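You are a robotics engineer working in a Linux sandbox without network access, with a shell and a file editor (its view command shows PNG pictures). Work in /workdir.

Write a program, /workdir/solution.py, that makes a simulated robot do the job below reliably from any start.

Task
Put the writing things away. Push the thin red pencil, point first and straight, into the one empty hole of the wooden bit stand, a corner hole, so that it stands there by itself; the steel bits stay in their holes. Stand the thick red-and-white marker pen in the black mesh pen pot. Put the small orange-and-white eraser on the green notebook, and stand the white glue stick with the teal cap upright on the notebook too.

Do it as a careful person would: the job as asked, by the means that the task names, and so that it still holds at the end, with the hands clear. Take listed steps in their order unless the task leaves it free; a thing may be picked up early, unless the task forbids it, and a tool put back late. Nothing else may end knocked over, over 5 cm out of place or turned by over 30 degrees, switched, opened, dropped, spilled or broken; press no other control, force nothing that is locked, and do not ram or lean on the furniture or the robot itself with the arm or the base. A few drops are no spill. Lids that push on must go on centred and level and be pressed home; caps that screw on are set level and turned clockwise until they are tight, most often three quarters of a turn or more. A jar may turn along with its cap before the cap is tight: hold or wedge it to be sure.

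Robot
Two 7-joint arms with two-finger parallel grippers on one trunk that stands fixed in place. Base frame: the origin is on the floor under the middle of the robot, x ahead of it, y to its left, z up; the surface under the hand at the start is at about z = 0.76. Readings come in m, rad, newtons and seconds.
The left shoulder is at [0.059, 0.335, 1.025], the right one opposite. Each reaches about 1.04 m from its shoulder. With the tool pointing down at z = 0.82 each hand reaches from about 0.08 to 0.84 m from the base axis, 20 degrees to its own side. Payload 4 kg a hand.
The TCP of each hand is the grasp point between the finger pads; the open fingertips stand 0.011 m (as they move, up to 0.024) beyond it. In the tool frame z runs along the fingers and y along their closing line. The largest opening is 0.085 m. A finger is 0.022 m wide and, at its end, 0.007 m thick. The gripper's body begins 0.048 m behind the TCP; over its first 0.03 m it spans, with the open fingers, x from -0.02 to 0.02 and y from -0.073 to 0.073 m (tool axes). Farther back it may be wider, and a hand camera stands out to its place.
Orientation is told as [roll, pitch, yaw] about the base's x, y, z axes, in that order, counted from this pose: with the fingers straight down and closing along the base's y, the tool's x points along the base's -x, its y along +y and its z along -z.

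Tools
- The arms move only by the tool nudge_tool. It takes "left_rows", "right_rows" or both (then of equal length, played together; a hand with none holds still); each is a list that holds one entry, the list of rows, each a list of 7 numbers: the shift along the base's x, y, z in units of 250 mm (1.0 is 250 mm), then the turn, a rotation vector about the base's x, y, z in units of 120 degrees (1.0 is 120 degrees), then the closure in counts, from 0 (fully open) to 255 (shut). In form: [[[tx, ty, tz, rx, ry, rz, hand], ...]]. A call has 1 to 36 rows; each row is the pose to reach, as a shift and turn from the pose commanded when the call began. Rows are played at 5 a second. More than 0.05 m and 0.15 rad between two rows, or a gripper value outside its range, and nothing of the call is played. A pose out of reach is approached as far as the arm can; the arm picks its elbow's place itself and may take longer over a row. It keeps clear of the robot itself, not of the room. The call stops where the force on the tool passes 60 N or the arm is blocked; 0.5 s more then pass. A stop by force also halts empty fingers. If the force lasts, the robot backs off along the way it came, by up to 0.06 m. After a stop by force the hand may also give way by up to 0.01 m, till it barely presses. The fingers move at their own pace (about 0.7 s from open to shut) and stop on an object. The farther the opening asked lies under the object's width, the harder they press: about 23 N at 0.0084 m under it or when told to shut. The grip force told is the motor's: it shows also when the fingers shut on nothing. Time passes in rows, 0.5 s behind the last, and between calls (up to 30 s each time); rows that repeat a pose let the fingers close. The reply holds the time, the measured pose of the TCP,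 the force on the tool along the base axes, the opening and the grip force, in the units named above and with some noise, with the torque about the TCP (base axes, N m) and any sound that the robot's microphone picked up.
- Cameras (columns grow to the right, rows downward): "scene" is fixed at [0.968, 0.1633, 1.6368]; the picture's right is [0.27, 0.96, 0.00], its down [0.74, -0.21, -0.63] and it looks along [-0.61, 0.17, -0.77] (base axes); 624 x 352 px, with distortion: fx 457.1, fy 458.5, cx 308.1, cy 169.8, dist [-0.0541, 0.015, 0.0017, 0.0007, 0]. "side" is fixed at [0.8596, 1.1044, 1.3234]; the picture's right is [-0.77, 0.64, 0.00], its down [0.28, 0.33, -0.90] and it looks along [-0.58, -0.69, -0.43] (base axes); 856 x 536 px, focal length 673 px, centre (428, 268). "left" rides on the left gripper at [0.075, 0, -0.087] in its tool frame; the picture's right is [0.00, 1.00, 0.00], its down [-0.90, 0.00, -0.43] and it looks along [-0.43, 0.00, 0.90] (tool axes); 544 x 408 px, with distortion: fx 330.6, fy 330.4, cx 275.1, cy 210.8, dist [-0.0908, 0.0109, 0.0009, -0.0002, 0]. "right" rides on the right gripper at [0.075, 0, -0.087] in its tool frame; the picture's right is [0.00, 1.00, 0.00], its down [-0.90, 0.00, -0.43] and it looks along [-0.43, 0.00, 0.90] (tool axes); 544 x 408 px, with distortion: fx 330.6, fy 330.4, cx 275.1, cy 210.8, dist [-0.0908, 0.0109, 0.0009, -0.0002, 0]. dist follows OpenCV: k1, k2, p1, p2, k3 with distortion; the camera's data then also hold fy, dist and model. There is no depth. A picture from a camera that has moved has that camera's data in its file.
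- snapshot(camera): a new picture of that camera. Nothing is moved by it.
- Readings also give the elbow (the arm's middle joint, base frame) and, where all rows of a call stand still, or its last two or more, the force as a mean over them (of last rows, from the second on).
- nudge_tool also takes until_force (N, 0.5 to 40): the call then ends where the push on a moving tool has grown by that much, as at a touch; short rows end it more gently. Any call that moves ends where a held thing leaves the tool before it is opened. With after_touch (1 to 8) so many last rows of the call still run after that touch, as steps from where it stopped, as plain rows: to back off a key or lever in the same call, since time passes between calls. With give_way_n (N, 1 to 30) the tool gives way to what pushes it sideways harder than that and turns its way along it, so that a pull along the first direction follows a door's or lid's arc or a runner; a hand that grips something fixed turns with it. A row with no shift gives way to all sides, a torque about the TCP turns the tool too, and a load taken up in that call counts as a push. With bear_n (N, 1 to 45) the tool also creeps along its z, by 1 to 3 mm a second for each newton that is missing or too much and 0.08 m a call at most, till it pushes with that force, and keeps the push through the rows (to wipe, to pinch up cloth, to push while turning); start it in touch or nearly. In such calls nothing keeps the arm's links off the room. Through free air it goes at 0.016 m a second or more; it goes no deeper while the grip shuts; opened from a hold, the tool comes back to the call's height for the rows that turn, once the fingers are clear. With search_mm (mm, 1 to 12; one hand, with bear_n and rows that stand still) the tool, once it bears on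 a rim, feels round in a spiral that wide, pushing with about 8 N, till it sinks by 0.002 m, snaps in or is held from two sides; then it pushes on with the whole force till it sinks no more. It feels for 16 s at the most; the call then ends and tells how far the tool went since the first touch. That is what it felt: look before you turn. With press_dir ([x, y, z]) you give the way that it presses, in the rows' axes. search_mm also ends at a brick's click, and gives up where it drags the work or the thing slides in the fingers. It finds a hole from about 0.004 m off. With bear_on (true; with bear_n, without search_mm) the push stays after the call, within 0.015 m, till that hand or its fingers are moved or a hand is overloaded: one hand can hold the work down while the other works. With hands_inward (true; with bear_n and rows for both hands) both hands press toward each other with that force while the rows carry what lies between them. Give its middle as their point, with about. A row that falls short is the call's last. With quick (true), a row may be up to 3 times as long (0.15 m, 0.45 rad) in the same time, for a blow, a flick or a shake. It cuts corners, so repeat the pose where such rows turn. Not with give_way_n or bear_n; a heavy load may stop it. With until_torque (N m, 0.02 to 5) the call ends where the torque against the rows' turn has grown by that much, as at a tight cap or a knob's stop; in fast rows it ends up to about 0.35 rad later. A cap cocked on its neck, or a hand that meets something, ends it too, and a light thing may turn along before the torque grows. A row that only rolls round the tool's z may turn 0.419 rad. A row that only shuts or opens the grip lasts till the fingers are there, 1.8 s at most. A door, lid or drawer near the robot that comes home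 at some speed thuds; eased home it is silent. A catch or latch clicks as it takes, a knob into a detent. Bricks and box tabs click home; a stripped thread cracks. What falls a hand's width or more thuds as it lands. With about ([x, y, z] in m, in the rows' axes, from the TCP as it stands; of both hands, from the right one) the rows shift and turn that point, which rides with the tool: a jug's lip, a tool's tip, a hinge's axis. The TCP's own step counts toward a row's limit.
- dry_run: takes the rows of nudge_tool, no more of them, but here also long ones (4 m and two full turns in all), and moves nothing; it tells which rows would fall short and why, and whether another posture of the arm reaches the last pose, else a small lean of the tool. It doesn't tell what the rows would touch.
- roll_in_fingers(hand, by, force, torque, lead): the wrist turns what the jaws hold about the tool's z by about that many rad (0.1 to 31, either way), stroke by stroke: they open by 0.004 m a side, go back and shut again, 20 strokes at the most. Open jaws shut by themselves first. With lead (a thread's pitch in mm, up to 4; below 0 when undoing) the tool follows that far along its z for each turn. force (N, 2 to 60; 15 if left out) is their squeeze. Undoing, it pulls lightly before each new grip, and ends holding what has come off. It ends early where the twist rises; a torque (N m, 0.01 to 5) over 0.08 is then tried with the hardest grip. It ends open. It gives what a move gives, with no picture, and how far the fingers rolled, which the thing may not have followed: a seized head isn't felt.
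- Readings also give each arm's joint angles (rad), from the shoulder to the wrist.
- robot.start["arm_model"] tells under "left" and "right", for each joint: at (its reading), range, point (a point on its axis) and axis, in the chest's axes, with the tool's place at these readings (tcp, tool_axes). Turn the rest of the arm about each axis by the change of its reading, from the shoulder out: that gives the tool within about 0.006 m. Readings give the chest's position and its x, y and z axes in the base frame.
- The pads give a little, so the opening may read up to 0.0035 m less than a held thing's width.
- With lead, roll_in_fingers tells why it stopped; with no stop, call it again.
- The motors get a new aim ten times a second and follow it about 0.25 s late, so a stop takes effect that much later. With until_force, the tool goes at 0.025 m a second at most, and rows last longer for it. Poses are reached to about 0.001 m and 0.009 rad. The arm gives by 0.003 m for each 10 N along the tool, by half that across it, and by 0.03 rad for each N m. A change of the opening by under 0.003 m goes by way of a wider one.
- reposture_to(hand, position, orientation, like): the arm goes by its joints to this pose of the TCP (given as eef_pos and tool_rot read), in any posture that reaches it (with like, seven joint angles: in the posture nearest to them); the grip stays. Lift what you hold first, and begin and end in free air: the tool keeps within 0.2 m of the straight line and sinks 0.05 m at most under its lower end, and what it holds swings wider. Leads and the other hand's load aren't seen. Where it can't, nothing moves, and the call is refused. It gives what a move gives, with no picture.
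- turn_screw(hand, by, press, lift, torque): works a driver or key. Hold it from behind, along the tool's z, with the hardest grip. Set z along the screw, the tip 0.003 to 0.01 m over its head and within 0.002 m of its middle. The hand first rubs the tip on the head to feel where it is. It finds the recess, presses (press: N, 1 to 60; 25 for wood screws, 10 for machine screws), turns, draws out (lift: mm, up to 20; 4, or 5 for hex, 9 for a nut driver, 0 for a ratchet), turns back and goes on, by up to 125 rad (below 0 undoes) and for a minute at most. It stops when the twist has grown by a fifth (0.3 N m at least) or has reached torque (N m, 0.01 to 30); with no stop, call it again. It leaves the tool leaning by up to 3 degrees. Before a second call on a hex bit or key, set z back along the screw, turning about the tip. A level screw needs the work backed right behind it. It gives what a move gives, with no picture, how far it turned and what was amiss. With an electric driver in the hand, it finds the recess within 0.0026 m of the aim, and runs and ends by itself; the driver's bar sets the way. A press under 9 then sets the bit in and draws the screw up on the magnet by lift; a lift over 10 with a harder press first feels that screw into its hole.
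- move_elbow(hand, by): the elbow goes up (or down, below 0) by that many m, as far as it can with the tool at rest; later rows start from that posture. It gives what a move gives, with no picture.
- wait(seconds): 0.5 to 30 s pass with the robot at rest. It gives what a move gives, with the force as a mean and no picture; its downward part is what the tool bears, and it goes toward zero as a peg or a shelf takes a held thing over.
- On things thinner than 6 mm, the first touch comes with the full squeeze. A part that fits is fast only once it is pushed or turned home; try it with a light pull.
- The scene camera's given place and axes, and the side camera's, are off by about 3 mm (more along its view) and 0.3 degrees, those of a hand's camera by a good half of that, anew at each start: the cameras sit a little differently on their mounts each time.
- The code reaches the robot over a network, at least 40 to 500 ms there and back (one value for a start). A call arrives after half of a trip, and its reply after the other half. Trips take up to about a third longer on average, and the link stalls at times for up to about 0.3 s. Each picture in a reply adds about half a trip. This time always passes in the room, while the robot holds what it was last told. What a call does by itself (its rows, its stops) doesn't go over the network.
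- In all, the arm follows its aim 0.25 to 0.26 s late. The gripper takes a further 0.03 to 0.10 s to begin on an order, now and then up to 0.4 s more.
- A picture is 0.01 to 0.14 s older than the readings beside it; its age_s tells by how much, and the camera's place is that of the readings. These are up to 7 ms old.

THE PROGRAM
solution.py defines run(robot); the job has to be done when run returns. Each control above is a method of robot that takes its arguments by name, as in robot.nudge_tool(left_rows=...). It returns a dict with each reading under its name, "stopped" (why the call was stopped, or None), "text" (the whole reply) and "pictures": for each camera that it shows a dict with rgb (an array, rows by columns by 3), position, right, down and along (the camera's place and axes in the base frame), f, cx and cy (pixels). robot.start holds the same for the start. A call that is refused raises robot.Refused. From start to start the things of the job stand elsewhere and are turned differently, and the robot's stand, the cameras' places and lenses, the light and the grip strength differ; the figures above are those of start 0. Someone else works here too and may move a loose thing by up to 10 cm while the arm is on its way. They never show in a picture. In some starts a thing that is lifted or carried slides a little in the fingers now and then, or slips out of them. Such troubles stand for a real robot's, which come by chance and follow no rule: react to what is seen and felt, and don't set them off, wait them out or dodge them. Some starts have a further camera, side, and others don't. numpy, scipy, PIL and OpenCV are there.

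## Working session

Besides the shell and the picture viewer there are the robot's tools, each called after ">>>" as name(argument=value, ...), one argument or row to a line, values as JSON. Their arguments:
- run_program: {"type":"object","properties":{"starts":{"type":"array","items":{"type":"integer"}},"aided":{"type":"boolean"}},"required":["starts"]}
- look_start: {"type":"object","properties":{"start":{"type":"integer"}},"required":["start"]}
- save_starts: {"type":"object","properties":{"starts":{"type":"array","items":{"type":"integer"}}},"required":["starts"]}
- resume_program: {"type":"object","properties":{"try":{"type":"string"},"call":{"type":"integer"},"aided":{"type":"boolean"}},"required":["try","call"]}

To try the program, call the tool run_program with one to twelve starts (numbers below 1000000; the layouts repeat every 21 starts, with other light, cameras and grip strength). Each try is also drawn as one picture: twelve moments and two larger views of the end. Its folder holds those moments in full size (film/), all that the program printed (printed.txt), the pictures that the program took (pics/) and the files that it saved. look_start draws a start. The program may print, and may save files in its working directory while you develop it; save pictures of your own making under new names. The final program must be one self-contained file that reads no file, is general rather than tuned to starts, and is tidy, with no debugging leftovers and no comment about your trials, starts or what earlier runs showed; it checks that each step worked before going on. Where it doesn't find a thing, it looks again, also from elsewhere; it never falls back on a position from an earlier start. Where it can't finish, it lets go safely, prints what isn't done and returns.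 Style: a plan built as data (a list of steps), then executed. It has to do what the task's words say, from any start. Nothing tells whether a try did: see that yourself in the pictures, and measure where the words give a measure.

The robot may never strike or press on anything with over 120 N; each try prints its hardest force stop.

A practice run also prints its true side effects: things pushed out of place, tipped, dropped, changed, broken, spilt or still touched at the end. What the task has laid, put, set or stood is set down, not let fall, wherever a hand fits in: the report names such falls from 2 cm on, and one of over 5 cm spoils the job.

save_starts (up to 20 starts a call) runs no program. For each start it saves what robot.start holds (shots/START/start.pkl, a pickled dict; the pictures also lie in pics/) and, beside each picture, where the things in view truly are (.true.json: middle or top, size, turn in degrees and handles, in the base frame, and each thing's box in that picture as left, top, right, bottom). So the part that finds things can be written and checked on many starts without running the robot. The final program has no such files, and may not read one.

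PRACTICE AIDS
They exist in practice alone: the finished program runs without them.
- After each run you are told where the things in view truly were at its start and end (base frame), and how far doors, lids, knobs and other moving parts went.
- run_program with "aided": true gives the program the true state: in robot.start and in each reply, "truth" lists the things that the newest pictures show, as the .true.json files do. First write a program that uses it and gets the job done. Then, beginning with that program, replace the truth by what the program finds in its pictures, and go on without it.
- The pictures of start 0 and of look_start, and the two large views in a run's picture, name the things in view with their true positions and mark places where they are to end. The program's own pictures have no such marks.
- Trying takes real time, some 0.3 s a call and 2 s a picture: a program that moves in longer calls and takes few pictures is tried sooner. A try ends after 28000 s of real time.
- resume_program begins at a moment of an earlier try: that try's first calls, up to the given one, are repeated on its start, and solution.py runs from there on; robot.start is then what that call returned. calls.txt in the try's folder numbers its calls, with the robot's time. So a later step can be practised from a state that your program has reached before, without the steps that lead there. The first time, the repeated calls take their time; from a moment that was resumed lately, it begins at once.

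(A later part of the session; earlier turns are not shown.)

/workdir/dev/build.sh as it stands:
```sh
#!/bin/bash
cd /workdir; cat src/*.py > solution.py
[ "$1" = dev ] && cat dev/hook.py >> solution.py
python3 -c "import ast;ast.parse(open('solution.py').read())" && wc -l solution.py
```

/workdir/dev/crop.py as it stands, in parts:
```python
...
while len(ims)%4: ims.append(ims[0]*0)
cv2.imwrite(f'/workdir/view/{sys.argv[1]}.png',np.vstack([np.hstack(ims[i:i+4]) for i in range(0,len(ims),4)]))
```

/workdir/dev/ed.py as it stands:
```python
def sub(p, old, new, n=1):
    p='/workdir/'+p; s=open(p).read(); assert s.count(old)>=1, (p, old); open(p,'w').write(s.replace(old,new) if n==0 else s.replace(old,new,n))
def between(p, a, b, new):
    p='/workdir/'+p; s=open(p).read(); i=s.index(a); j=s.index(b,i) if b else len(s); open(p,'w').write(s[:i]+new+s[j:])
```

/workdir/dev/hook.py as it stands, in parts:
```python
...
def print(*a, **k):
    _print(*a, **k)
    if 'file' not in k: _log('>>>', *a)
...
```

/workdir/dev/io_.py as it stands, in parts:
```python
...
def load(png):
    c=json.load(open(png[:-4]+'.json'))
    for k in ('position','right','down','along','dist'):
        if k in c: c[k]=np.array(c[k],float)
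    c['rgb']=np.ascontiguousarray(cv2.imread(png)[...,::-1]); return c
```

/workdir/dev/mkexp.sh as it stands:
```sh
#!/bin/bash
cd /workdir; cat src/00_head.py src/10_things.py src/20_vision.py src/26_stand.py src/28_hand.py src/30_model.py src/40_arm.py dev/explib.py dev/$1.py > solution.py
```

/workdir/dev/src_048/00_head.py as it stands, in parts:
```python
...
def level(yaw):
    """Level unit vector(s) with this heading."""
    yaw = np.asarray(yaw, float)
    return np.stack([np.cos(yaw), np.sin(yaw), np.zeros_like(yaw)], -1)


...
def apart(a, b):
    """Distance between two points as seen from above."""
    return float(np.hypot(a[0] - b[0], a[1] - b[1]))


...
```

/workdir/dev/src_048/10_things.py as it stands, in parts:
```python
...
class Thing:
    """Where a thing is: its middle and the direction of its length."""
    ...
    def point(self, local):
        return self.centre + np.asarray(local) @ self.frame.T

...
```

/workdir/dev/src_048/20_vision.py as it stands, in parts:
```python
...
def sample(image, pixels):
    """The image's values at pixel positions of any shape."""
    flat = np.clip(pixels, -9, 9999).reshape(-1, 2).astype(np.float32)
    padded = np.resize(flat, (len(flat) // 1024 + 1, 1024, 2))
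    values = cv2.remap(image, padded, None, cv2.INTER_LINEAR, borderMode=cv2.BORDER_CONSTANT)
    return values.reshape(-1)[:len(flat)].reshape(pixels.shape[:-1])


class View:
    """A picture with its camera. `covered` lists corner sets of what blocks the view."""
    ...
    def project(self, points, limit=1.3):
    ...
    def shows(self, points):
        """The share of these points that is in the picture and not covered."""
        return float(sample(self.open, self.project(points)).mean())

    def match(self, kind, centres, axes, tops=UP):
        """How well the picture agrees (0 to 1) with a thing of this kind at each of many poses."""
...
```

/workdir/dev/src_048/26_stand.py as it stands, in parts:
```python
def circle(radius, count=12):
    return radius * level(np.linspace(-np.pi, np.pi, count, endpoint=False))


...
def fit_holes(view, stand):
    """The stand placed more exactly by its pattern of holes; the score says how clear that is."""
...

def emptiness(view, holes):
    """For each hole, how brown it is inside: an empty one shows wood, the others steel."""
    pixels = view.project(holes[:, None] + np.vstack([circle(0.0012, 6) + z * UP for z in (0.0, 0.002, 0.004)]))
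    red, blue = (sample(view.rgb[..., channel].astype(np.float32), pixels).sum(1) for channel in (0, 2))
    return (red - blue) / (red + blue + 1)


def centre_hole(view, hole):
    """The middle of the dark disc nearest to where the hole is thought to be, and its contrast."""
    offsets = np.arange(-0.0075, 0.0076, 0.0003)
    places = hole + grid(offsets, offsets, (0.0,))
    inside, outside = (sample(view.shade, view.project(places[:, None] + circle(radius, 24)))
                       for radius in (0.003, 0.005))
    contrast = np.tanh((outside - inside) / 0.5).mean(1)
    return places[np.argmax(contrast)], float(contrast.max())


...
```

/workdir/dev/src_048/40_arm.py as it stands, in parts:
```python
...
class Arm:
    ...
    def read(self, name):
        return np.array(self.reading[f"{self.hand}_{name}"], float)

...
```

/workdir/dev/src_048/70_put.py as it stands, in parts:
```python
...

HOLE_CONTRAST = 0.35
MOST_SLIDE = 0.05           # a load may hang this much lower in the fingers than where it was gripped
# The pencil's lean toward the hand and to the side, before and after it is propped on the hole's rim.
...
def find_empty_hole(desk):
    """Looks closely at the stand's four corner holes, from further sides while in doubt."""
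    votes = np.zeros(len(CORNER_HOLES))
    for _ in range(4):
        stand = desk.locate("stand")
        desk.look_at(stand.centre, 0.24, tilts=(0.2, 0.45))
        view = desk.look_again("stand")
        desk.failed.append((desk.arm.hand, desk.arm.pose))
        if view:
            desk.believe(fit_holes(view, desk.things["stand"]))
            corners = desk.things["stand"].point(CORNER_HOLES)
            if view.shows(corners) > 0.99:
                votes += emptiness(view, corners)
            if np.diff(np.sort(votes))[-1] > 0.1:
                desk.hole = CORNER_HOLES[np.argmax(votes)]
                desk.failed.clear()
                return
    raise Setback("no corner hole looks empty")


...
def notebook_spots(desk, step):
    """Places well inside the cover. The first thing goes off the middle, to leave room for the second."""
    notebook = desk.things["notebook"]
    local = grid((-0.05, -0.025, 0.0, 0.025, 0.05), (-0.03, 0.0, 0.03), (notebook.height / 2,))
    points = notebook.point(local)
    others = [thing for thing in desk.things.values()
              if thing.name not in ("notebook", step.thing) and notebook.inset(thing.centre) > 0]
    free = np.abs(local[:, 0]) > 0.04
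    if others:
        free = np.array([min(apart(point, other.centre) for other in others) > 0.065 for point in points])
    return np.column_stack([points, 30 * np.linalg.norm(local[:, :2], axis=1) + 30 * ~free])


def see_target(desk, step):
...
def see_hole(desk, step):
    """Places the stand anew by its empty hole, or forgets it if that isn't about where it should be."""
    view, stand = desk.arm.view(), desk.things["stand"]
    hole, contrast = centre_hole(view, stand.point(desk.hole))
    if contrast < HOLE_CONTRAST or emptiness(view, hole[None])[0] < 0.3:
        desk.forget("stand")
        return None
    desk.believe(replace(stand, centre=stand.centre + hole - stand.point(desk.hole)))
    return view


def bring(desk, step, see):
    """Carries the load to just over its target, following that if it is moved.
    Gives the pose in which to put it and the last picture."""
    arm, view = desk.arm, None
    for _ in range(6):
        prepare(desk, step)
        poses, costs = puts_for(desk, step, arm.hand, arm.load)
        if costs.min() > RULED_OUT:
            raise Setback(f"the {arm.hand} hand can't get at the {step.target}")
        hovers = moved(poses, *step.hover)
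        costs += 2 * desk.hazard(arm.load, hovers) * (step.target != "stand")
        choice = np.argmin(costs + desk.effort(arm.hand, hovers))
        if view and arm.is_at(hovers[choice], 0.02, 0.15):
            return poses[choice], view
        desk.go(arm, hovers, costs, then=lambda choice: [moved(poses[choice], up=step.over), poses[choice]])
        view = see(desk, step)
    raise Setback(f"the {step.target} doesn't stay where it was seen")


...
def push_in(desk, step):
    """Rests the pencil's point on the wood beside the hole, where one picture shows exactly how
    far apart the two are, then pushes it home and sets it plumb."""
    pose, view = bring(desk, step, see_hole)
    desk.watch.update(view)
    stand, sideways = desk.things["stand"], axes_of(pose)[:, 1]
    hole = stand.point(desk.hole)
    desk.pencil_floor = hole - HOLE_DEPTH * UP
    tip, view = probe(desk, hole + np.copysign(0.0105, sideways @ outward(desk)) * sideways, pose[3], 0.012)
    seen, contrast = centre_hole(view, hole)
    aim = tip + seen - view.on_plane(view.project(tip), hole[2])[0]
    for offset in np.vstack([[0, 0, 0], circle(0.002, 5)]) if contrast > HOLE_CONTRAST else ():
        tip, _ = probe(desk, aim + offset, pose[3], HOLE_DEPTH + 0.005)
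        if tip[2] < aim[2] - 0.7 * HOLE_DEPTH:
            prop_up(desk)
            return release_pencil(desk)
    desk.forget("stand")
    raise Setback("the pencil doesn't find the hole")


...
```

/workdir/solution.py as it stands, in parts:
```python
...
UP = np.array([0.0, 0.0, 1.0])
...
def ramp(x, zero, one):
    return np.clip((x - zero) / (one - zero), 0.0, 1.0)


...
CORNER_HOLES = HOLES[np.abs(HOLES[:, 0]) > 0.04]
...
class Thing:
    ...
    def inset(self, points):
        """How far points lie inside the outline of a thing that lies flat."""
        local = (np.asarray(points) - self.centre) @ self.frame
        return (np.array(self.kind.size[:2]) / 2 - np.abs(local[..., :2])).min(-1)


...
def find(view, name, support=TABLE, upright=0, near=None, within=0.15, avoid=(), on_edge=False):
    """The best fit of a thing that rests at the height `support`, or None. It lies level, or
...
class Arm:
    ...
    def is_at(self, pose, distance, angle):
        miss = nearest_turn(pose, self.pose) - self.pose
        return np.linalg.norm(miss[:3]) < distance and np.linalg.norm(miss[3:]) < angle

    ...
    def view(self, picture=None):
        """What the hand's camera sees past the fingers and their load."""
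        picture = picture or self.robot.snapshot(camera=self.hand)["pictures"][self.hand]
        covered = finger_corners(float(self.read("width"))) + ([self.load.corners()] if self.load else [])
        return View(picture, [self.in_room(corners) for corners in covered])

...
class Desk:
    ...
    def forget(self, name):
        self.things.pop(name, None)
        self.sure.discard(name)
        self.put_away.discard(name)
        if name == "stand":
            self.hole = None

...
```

```bash
cd /workdir && cat > dev/pm.py <<'E'
# pm.py out RUN file-prefix ... -> montage of the program's pictures, prints camera places
import sys,glob,json,cv2,numpy as np
ims=[]
for n in sys.argv[3:]:
    f=sorted(glob.glob(f'/workdir/runs/{sys.argv[2]}/pics/{n}_*.png'))[0]
    j=json.load(open(f[:-4]+'.json')); print(f.split('/')[-1],j['position'],j['along'])
    im=cv2.resize(cv2.imread(f),(408,306)); cv2.putText(im,n,(5,18),0,0.55,(0,255,255),1); ims.append(im)
k=3
while len(ims)%k: ims.append(ims[0]*0)
cv2.imwrite(f'/workdir/view/{sys.argv[1]}.png',np.vstack([np.hstack(ims[i:i+k]) for i in range(0,len(ims),k)]))
E
ls runs/050_start202/pics | grep png | tail -12 | tr '\n' ' '; python dev/pm.py a 050_start202 $(ls runs/050_start202/pics | grep png | tail -10 | head -6 | cut -c1-3)
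```

```text
108_left.png 111_left.png 118_left.png 122_left.png 125_left.png 128_left.png 132_left.png 135_left.png 138_left.png 145_left.png 149_scene.png 150_side.png 118_left.png [0.7933, 0.0539, 1.147] [-0.081, 0.0246, -0.9964]
122_left.png [0.7795, 0.0365, 1.1453] [-0.0869, 0.0371, -0.9955]
125_left.png [0.7949, 0.0566, 1.1469] [-0.0899, 0.023, -0.9957]
128_left.png [0.7782, 0.0356, 1.1475] [-0.0796, 0.0293, -0.9964]
132_left.png [0.796, 0.0562, 1.146] [-0.0895, 0.0251, -0.9957]
135_left.png [0.7796, 0.0346, 1.1463] [-0.0881, 0.0341, -0.9955]
```

View /workdir/view/a.png

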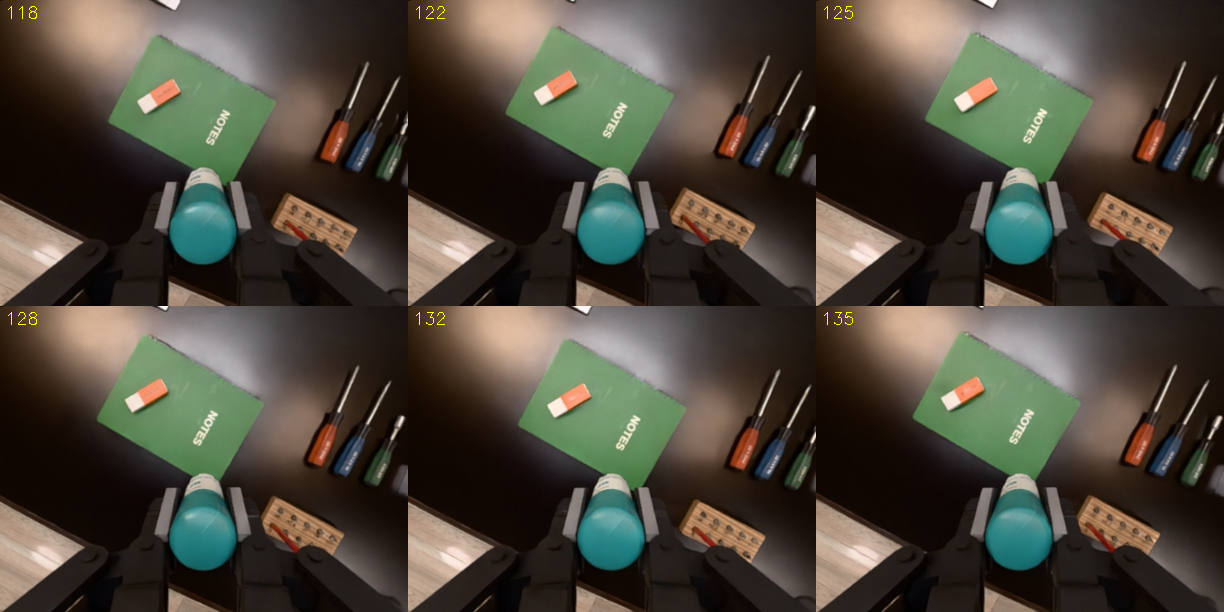

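```bash
cd /workdir && awk '{printf "%s:%s:%s ", $1,$2,substr($4,1,4)}' runs/050_start197/calls.txt | cut -c1-2300; echo; for f in runs/050_start197/pics/*_*.json; do python -c "
import json,sys;j=json.load(open('$f'));print('$f'.split('/')[-1][:9],[round(x,2) for x in j['position']],[round(x,2) for x in j['along']])"; done | sed -n 5,48p
```

```text
1:5.9:repo 2:6.3:dry_ 3:10.3:nudg 4:10.8:dry_ 5:13.8:nudg 6:13.9:snap 7:14.6:dry_ 8:19.7:nudg 9:20.1:dry_ 10:25.0:nudg 11:25.1:snap 12:25.8:dry_ 13:27.6:nudg 14:27.7:snap 15:30.6:nudg 16:31.8:nudg 17:31.9:snap 18:33.4:nudg 19:33.9:dry_ 20:36.0:nudg 21:37.2:nudg 22:38.8:nudg 23:38.9:snap 24:39.7:dry_ 25:41.5:nudg 26:41.6:snap 27:42.5:dry_ 28:44.7:nudg 29:44.8:snap 30:47.8:nudg 31:49.0:nudg 32:49.1:snap 33:50.6:nudg 34:51.8:nudg 35:53.4:nudg 36:53.5:snap 37:54.2:dry_ 38:56.4:nudg 39:56.5:snap 40:57.2:dry_ 41:59.0:nudg 42:59.1:snap 43:61.9:nudg 44:63.1:nudg 45:63.2:snap 46:64.7:nudg 47:65.3:dry_ 48:68.9:nudg 49:69.0:snap 50:69.2:snap 51:69.4:snap 52:69.6:snap 53:70.4:dry_ 54:73.4:nudg 55:73.5:snap 56:74.1:dry_ 57:77.3:nudg 58:77.4:snap 59:77.6:snap 60:77.8:snap 61:78.0:snap 62:78.7:dry_ 63:81.8:nudg 64:81.8:snap 65:82.5:dry_ 66:85.5:nudg 67:85.6:snap 68:85.8:snap 69:86.0:snap 70:86.2:snap 71:86.9:dry_ 72:90.1:nudg 73:90.2:snap 74:90.9:dry_ 75:93.9:nudg 76:94.0:snap 77:94.2:snap 78:94.4:snap 79:94.6:snap 80:95.4:dry_ 81:98.4:nudg 82:98.5:snap 83:99.2:dry_ 84:102.2:nudg 85:102.3:snap 86:102.5:snap 87:102.7:snap 88:102.9:snap 89:103.6:dry_ 90:106.6:nudg 91:106.7:snap 92:107.3:dry_ 93:110.3:nudg 94:110.5:snap 95:112.1:nudg 96:112.2:snap 97:112.4:snap 98:112.6:snap 99:113.3:dry_ 100:116.3:nudg 101:116.4:snap 102:117.0:dry_ 103:120.0:nudg 104:121.2:nudg 105:122.8:nudg 106:122.9:snap 107:123.1:snap 108:123.3:snap 109:124.2:dry_ 110:127.2:nudg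 111:127.3:snap 112:128.1:dry_ 113:130.1:nudg 114:130.2:snap 115:131.0:dry_ 116:133.0:nudg 117:133.1:snap 118:136.0:nudg 119:137.2:nudg 120:138.6:nudg 121:140.0:dry_ 122:142.6:nudg 123:146.6:nudg 124:148.0:nudg 125:149.4:nudg 126:149.9:dry_ 127:152.1:nudg 128:152.4:snap 129:153.1:dry_ 130:154.9:nudg 131:154.9:snap 132:157.9:nudg 133:159.1:nudg 134:159.2:snap 135:160.7:nudg 136:161.2:dry_ 137:164.8:nudg 138:164.9:snap 139:166.4:nudg 140:169.7:nudg 141:169.8:snap 142:171.3:nudg 143:174.1:nudg 144:174.2:snap 145:174.4:snap 146:176.1:nudg 147:178.7:nudg 148:178.8:snap 149:180.3:nudg 150:180.4:snap 151:181.9:nudg 152:182.0:snap 153:183.1:nudg 154:184.7:nudg 155:185.1:dry_ 156:186.7:nudg 157:186.8:snap 158:187.3:dry_ 159:189.9:nudg 160:190.0:snap 161:190.6:dry_ 162:194.8:nudg 163:198.8:nudg 164:198.9:snap 165:199.5:dry_ 166:201.3:nudg 167

008_right [0.63, -0.03, 1.01] [0.12, -0.21, -0.97]
015_left. [0.59, 0.06, 1.01] [0.0, 0.0, -1.0]
018_left. [0.58, 0.06, 0.92] [-0.24, -0.24, -0.94]
022_left. [0.58, 0.06, 0.9] [-0.23, -0.24, -0.94]
029_left. [0.57, 0.01, 1.11] [0.21, 0.27, -0.94]
033_left. [0.59, 0.04, 1.02] [0.17, 0.17, -0.97]
036_left. [0.62, 0.08, 0.92] [-0.24, -0.24, -0.94]
040_left. [0.62, 0.08, 0.9] [-0.24, -0.23, -0.94]
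045_left. [0.62, 0.08, 1.01] [-0.24, -0.23, -0.94]
048_left. [0.6, 0.04, 1.02] [0.2, 0.13, -0.97]
052_left. [0.59, 0.04, 0.92] [-0.13, -0.09, -0.99]
055_left. [0.6, 0.04, 0.9] [-0.14, -0.09, -0.99]
060_left. [0.48, -0.02, 0.89] [0.95, 0.28, -0.16]
061_left. [0.48, -0.02, 0.89] [0.95, 0.28, -0.16]
062_scene [1.11, 0.46, 1.6] [-0.54, -0.4, -0.74]
063_side. [0.3, 0.9, 1.17] [0.31, -0.92, -0.25]
066_left. [0.6, 0.04, 1.01] [0.21, 0.12, -0.97]
070_left. [0.47, -0.02, 0.89] [0.96, 0.23, -0.17]
071_left. [0.47, -0.02, 0.89] [0.96, 0.23, -0.17]
072_scene [1.11, 0.46, 1.6] [-0.54, -0.4, -0.74]
073_side. [0.3, 0.9, 1.17] [0.31, -0.92, -0.25]
076_left. [0.6, 0.04, 1.01] [0.22, 0.12, -0.97]
080_left. [0.47, -0.01, 0.89] [0.96, 0.23, -0.17]
081_left. [0.47, -0.01, 0.89] [0.96, 0.23, -0.17]
082_scene [1.11, 0.46, 1.6] [-0.54, -0.4, -0.74]
083_side. [0.3, 0.9, 1.17] [0.31, -0.92, -0.25]
086_left. [0.6, 0.04, 1.01] [0.21, 0.12, -0.97]
090_left. [0.47, -0.01, 0.89] [0.96, 0.23, -0.17]
091_left. [0.47, -0.01, 0.89] [0.96, 0.23, -0.17]
092_scene [1.11, 0.46, 1.6] [-0.54, -0.4, -0.74]
093_side. [0.3, 0.9, 1.17] [0.31, -0.92, -0.25]
096_left. [0.6, 0.04, 1.01] [0.21, 0.13, -0.97]
100_left. [0.47, -0.01, 0.89] [0.96, 0.22, -0.17]
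101_left. [0.47, -0.01, 0.89] [0.96, 0.22, -0.17]
102_scene [1.11, 0.46, 1.6] [-0.54, -0.4, -0.74]
103_side. [0.3, 0.9, 1.17] [0.31, -0.92, -0.25]
106_left. [0.6, 0.04, 1.01] [0.21, 0.13, -0.97]
110_left. [0.48, -0.01, 0.89] [0.96, 0.23, -0.17]
112_left. [0.47, -0.01, 0.96] [0.96, 0.23, -0.17]
113_scene [1.11, 0.46, 1.6] [-0.54, -0.4, -0.74]
114_side. [0.3, 0.9, 1.17] [0.31, -0.92, -0.25]
117_left. [0.6, 0.04, 1.01] [0.21, 0.13, -0.97]
123_left. [0.48, -0.01, 0.96] [0.96, 0.22, -0.17]
124_scene [1.11, 0.46, 1.6] [-0.54, -0.4, -0.74]
```

```bash
cd /workdir && python dev/pm.py a 050_start197 055 060 066 070 076 080 >/dev/null
```

```text
(no output)
```

View /workdir/view/a.png

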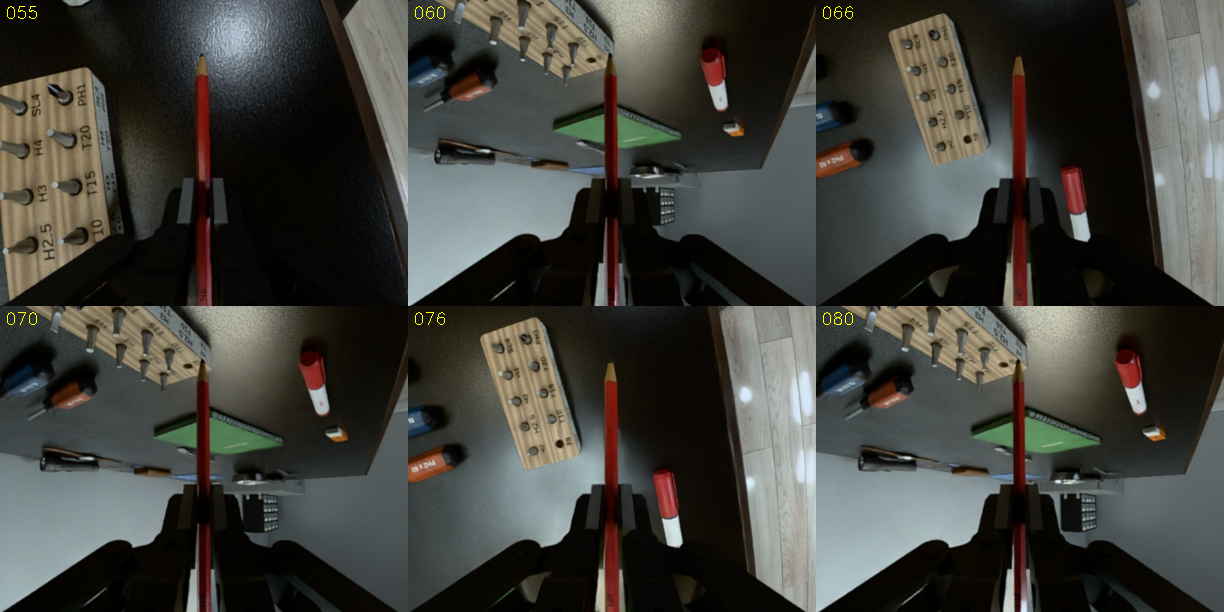

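```bash
cd /workdir && cat > dev/holechk.py <<'E'
import sys,glob,json,cv2,numpy as np
sys.path.insert(0,'/workdir'); import solution as S
def load(f):
    j=json.load(open(f[:-4]+'.json')); j['rgb']=cv2.imread(f)[...,::-1]; return S.View(j)
if __name__=='__main__':
    hole=np.array([0.661,0.015,0.779]); ims=[]
    for n in ('060','070','080','090','100','110'):
        v=load(glob.glob(f'runs/050_start197/pics/{n}_*.png')[0])
        h,c=S.centre_hole(v,hole); print(n,np.round((h-hole)*1e3,1),round(c,2),S.emptiness(v,h[None]))
        u,w=v.project(h).astype(int); ims.append(cv2.resize(np.ascontiguousarray(v.rgb[w-30:w+30,u-30:u+30,::-1]),None,fx=4,fy=4,interpolation=cv2.INTER_NEAREST))
    cv2.imwrite('view/a.png',np.hstack(ims))
E
python dev/holechk.py; grep -h -A1 'centre_hole' runs/04[3-9]_*/log.txt | grep emptiness | awk '{print $2}' | tr -d '[]' | sort -n | awk '{a[NR]=$1} END{print NR; for(i=1;i<=12;i++) printf "%s ",a[i]; print "median",a[int(NR/2)]}'; grep -h 'emptiness' runs/04[3-9]_*/log.txt | awk 'NF>8' | tr -d '[]' | python -c "
import sys,numpy as np
r=np.array([sorted(map(float,l.split()[1:5])) for l in sys.stdin]); print(len(r)); print('best',np.percentile(r[:,3],[0,5,50,100])); print('second',np.percentile(r[:,2],[0,50,95,100]))"
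```

```text
060 [-4.2 -1.8  0. ] 0.96 [0.2400281]
070 [-3.6 -1.8  0. ] 0.97 [0.25765848]
080 [-3.9 -1.8  0. ] 0.95 [0.25397843]
090 [-3.9 -2.1  0. ] 0.95 [0.27414793]
100 [-3.6 -1.5  0. ] 0.94 [0.30011958]
110 [-3.6 -1.5  0. ] 0.96 [0.2709999]
55
0.36 0.38 0.39 0.41 0.41 0.42 0.42 0.42 0.43 0.44 0.44 0.45 median 0.48
56
best [0.3    0.4225 0.675  0.92  ]
second [0.16   0.32   0.4725 0.52  ]
```

View /workdir/view/a.png

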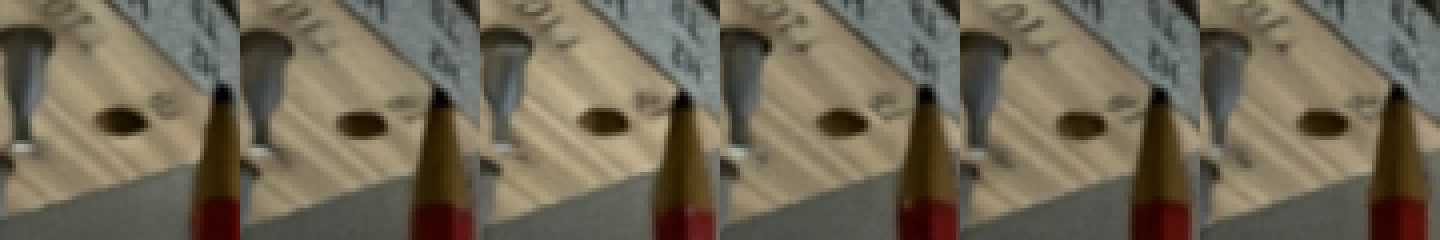

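```bash
cd /workdir && cat > dev/holestat.py <<'E'
import sys,glob,re,pickle,cv2,numpy as np
sys.path.insert(0,'/workdir'); sys.path.insert(0,'/workdir/dev'); import solution as S
from holechk import load
def brown(v,pts):
    px=v.project(pts); r,b=(S.sample(v.rgb[...,c].astype(np.float32),px) for c in (0,2)); return (r-b)/(r+b+1)
def meas(v,h):
    h,c=S.centre_hole(v,h); e=S.emptiness(v,h[None])[0]; w=np.median(brown(v,h+S.circle(0.0065,16)))
    return c,e,w,e-w
T,F=[],[]
for d in sorted(glob.glob('runs/03[5-9]_*')+glob.glob('runs/04*')):
    try: L=open(d+'/log.txt').read().splitlines()
    except: continue
    n=None
    for i,l in enumerate(L):
        m=re.match(r'#(\d+) snap',l)
        if m: n=int(m[1])
        if 'centre_hole' in l and i+1<len(L) and 'emptiness' in L[i+1]:
            try: p=pickle.load(open(f'{d}/v{n:03d}.pkl','rb'))
            except: continue
            if 'hole' not in p['truth'] or 'stand' not in p['truth']: continue
            pic=dict(p['picture']); pic['rgb']=cv2.imdecode(pic['rgb'],1); v=S.View(pic)
            h=np.array(p['truth']['hole']['top'])+[0,0,0.009]; st=p['truth']['stand']
            T.append(meas(v,h))
            stand=S.Thing('stand',np.array(st['centre']),S.level(np.radians(st['yaw'])))
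            hs=stand.point(S.HOLES); hs[:,2]=h[2]
            for o in hs:
                if 0.015<S.apart(o,h)<0.04 and v.shows(o[None])>0.9: F.append(meas(v,o))
for n in ('060','070','080','090','100','110'):
    r=meas(load(glob.glob(f'runs/050_start197/pics/{n}_*.png')[0]),np.array([0.661,0.015,0.779])); print(np.round(r,2))
T,F=np.array(T),np.array(F); np.set_printoptions(precision=2,suppress=True)
print(len(T),'true (contrast, e, wood, e-wood)\n',np.percentile(T,[0,2,10,50,100],axis=0))
print(len(F),'bits\n',np.percentile(F,[0,50,90,98,100],axis=0))
G=F[F[:,0]>0.35]; print(len(G),'bits with contrast\n',np.percentile(G,[0,50,90,98,100],axis=0))
for c in (0.35,0.5,0.6,0.7): print(c,(T[:,0]>c).mean(),(F[:,0]>c).mean(),((F[:,0]>c)&(F[:,3]>0)).mean(),((F[:,0]>c)&(F[:,1]>0.3)).mean())
E
python dev/holestat.py
```

```text
[0.96 0.24 0.16 0.08]
[0.97 0.26 0.15 0.11]
[0.95 0.25 0.15 0.1 ]
[0.95 0.27 0.16 0.12]
[0.94 0.3  0.16 0.14]
[0.96 0.27 0.16 0.11]
131 true (contrast, e, wood, e-wood)
 [[0.83 0.34 0.18 0.11]
 [0.84 0.38 0.19 0.14]
 [0.9  0.41 0.22 0.17]
 [0.97 0.48 0.27 0.21]
 [1.   0.64 0.38 0.29]]
393 bits
 [[ 0.22  0.1   0.15 -0.18]
 [ 0.7   0.28  0.26  0.02]
 [ 0.76  0.85  0.44  0.12]
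 [ 0.79  0.95  0.87  0.48]
 [ 0.82  0.98  0.94  0.58]]
356 bits with contrast
 [[ 0.35  0.1   0.15 -0.18]
 [ 0.7   0.28  0.26  0.02]
 [ 0.76  0.38  0.34  0.11]
 [ 0.79  0.94  0.64  0.48]
 [ 0.82  0.98  0.94  0.58]]
0.35 1.0 0.905852417302799 0.6463104325699746 0.33078880407124683
0.5 1.0 0.7964376590330788 0.5826972010178118 0.26208651399491095
0.6 1.0 0.7251908396946565 0.5674300254452926 0.24681933842239187
0.7 1.0 0.48346055979643765 0.4300254452926209 0.20865139949109415
```

```bash
cd /workdir && cp solution.py dev/good_050.py && python - <<'E'
import sys; sys.path.insert(0,'dev')
from ed import *
between('src/26_stand.py','def emptiness','def centre_hole','''def emptiness(view, holes):
    """For each hole, how much browner it is inside than around: an empty one shows wood in
    shadow, the others steel."""
    def brownness(offsets):
        pixels = view.project(holes[:, None] + offsets)
        red, blue = (sample(view.rgb[..., channel].astype(np.float32), pixels).sum(1) for channel in (0, 2))
        return (red - blue) / (red + blue + 1)

    inside = np.vstack([circle(0.0012, 6) + z * UP for z in (0.0, 0.002, 0.004)])
    return brownness(inside) - np.median([brownness(offset[None]) for offset in circle(0.0065, 16)], axis=0)


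''')
sub('src/70_put.py','''    if contrast < HOLE_CONTRAST or emptiness(view, hole[None])[0] < 0.3:
        desk.forget("stand")''','''    if contrast < CLEAR_HOLE or emptiness(view, hole[None])[0] < 0.02:
        desk.failed.append((desk.arm.hand, desk.arm.pose))
        desk.forget("stand")''')
sub('src/70_put.py','HOLE_CONTRAST = 0.35\n','CLEAR_HOLE = 0.65           # the contrast of the empty hole in plain view ...\nSHADED_HOLE = 0.35          # ... and with the pencil right beside it\n')
sub('src/70_put.py','contrast > HOLE_CONTRAST','contrast > SHADED_HOLE')
sub('src/70_put.py','''    votes = np.zeros(len(CORNER_HOLES))
''','''    votes, failed_before = np.zeros(len(CORNER_HOLES)), len(desk.failed)
''')
sub('src/70_put.py','''                desk.failed.clear()
                return
''','''                del desk.failed[failed_before:]
                return
''')
sub('src/70_put.py','''    others = [thing for thing in desk.things.values()
              if thing.name not in ("notebook", step.thing) and notebook.inset(thing.centre) > 0]
    free = np.abs(local[:, 0]) > 0.04
    if others:
        free = np.array([min(apart(point, other.centre) for other in others) > 0.065 for point in points])
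    return np.column_stack([points, 30 * np.linalg.norm(local[:, :2], axis=1) + 30 * ~free])
''','''    others = [thing for thing in desk.things.values()
              if thing.name not in ("notebook", step.thing) and notebook.inset(thing.centre) > 0]
    crowded = np.abs(local[:, 0]) < 0.04
    if others:
        room = np.array([min(apart(point, other.centre) for other in others) for point in points])
        crowded = ramp(room, 0.072, 0.055)
    return np.column_stack([points, 30 * np.linalg.norm(local[:, :2], axis=1) + 30 * crowded])
''')
sub('src/70_put.py','arm.is_at(hovers[choice], 0.02, 0.15)','arm.is_at(hovers[choice], 0.04, 0.15)')
E
dev/build.sh; cat > dev/cornerstat.py <<'E'
import sys,glob,re,pickle,cv2,numpy as np
sys.path.insert(0,'/workdir'); import solution as S
R=[]
for d in sorted(glob.glob('runs/03[5-9]_*')+glob.glob('runs/04*')):
    try: L=open(d+'/log.txt').read().splitlines()
    except: continue
    n=None; st=None
    for i,l in enumerate(L):
        m=re.match(r'#(\d+) snap',l)
        if m: n=int(m[1])
        m=re.match(r'\s+emptiness \[(.*)\] true (\d)',l)
        if m and len(m[1].split())==4:
            try: p=pickle.load(open(f'{d}/v{n:03d}.pkl','rb'))
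            except: continue
            if 'hole' not in p['truth']: continue
            pic=dict(p['picture']); pic['rgb']=cv2.imdecode(pic['rgb'],1); v=S.View(pic)
            h=np.array(p['truth']['hole']['top'])
            f=S.find(v,'stand',near=h); f=S.fit_holes(v,f); c=f.point(S.CORNER_HOLES); k=np.argmin([S.apart(x,h) for x in c])
            e=S.emptiness(v,c); old=np.array(list(map(float,m[1].split()))); ko=int(m[2])
            R.append((e[k]-np.delete(e,k).max(), old[ko]-np.delete(old,ko).max(), e[k], np.delete(e,k).max()))
R=np.array(R); np.set_printoptions(precision=2,suppress=True); print(len(R)); print(np.percentile(R,[0,1,5,20,50,95,100],axis=0))
E
python dev/cornerstat.py; grep -h 'centre_hole' runs/04[3-9]_*/log.txt | awk '{print $2}' | sort -n | head -8 | tr '\n' ' '
```

```text
1914 solution.py
125
[[-0.11 -0.03 -0.11 -0.07]
 [-0.04  0.   -0.   -0.07]
 [ 0.01  0.12  0.06 -0.04]
 [ 0.24  0.22  0.29  0.  ]
 [ 0.39  0.34  0.43  0.03]
 [ 0.61  0.58  0.61  0.14]
 [ 0.73  0.7   0.71  0.22]]
0.84 0.85 0.86 0.87 0.88 0.89 0.89 0.90 
```

```bash
cd /workdir && cat >> dev/cornerstat.py <<'E'
E
python - <<'E'
s=open('/workdir/dev/cornerstat.py').read()
s=s.replace("R=[]","R=[]; ims=[]").replace("            R.append(","""            if e[k]-np.delete(e,k).max()<0.13:
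                print(d,n,np.round(e,2),old,k,ko,round(f.score,2)); row=[]
                for x in c[np.argsort(np.arange(4)!=k,kind='stable')]:
                    u,w=v.project(x).astype(int); row.append(cv2.resize(cv2.getRectSubPix(np.ascontiguousarray(v.rgb[...,::-1]),(32,32),(float(u),float(w))),None,fx=4,fy=4,interpolation=cv2.INTER_NEAREST))
                ims.append(np.vstack(row))
            R.append(""")+"cv2.imwrite('view/a.png',np.hstack(ims))\n"
open('/workdir/dev/cornerstat.py','w').write(s)
E
python dev/cornerstat.py
```

```text
runs/035_start36 6 [-0.01  0.06 -0.    0.  ] [0.73 0.25 0.4  0.24] 1 0 0.3
runs/035_start4 5 [-0.04  0.14  0.02  0.23] [0.34 0.54 0.29 0.51] 3 3 0.73
runs/035_start4 8 [ 0.04  0.06 -0.    0.  ] [0.36 0.37 0.27 0.59] 1 3 0.32
runs/036_start36 6 [-0.01 -0.    0.01  0.  ] [0.7  0.27 0.45 0.24] 1 0 0.25
runs/038_start111 6 [0.   0.   0.02 0.03] [0.27 0.4  0.23 0.69] 2 3 0.23
runs/041_start15 6 [ 0.   -0.    0.    0.04] [0.79 0.2  0.24 0.38] 2 0 0.23
runs/044_start166 6 [ 0.15  0.14 -0.02  0.05] [0.31 0.3  0.25 0.31] 0 0 0.56
runs/044_start169 5 [-0.01  0.   -0.11 -0.03] [0.3  0.29 0.34 0.45] 2 3 0.28
runs/044_start173 5 [ 0.04 -0.   -0.   -0.  ] [0.72 0.29 0.41 0.31] 1 0 0.29
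runs/046_start178 6 [ 0.21  0.15 -0.02 -0.03] [0.26 0.26 0.38 0.4 ] 0 3 0.76
runs/046_start178 9 [ 0.08 -0.01  0.03  0.03] [0.28 0.29 0.21 0.3 ] 0 3 0.73
runs/049_start188 5 [-0.14 -0.01  0.   -0.  ] [0.73 0.3  0.41 0.31] 1 0 0.32
125
[[-0.11 -0.03 -0.11 -0.07]
 [-0.04  0.   -0.   -0.07]
 [ 0.01  0.12  0.06 -0.04]
 [ 0.24  0.22  0.29  0.  ]
 [ 0.39  0.34  0.43  0.03]
 [ 0.61  0.58  0.61  0.14]
 [ 0.73  0.7   0.71  0.22]]
```

View /workdir/view/a.png

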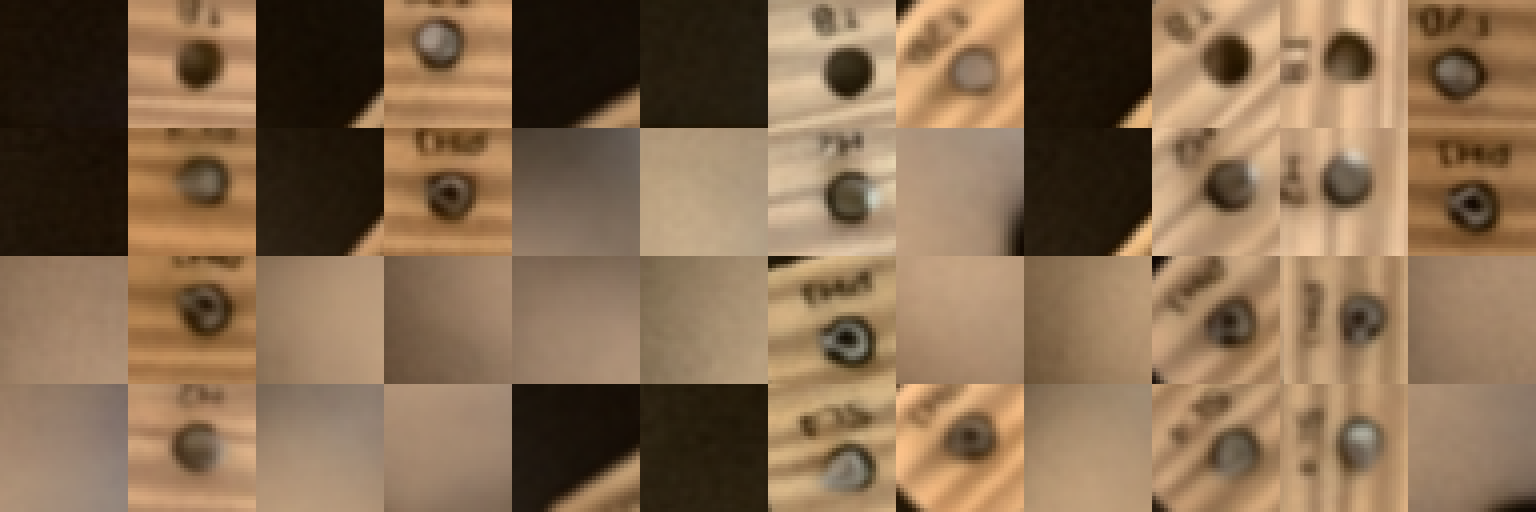

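```bash
cd /workdir && dev/build.sh dev
```

```text
2015 solution.py
```

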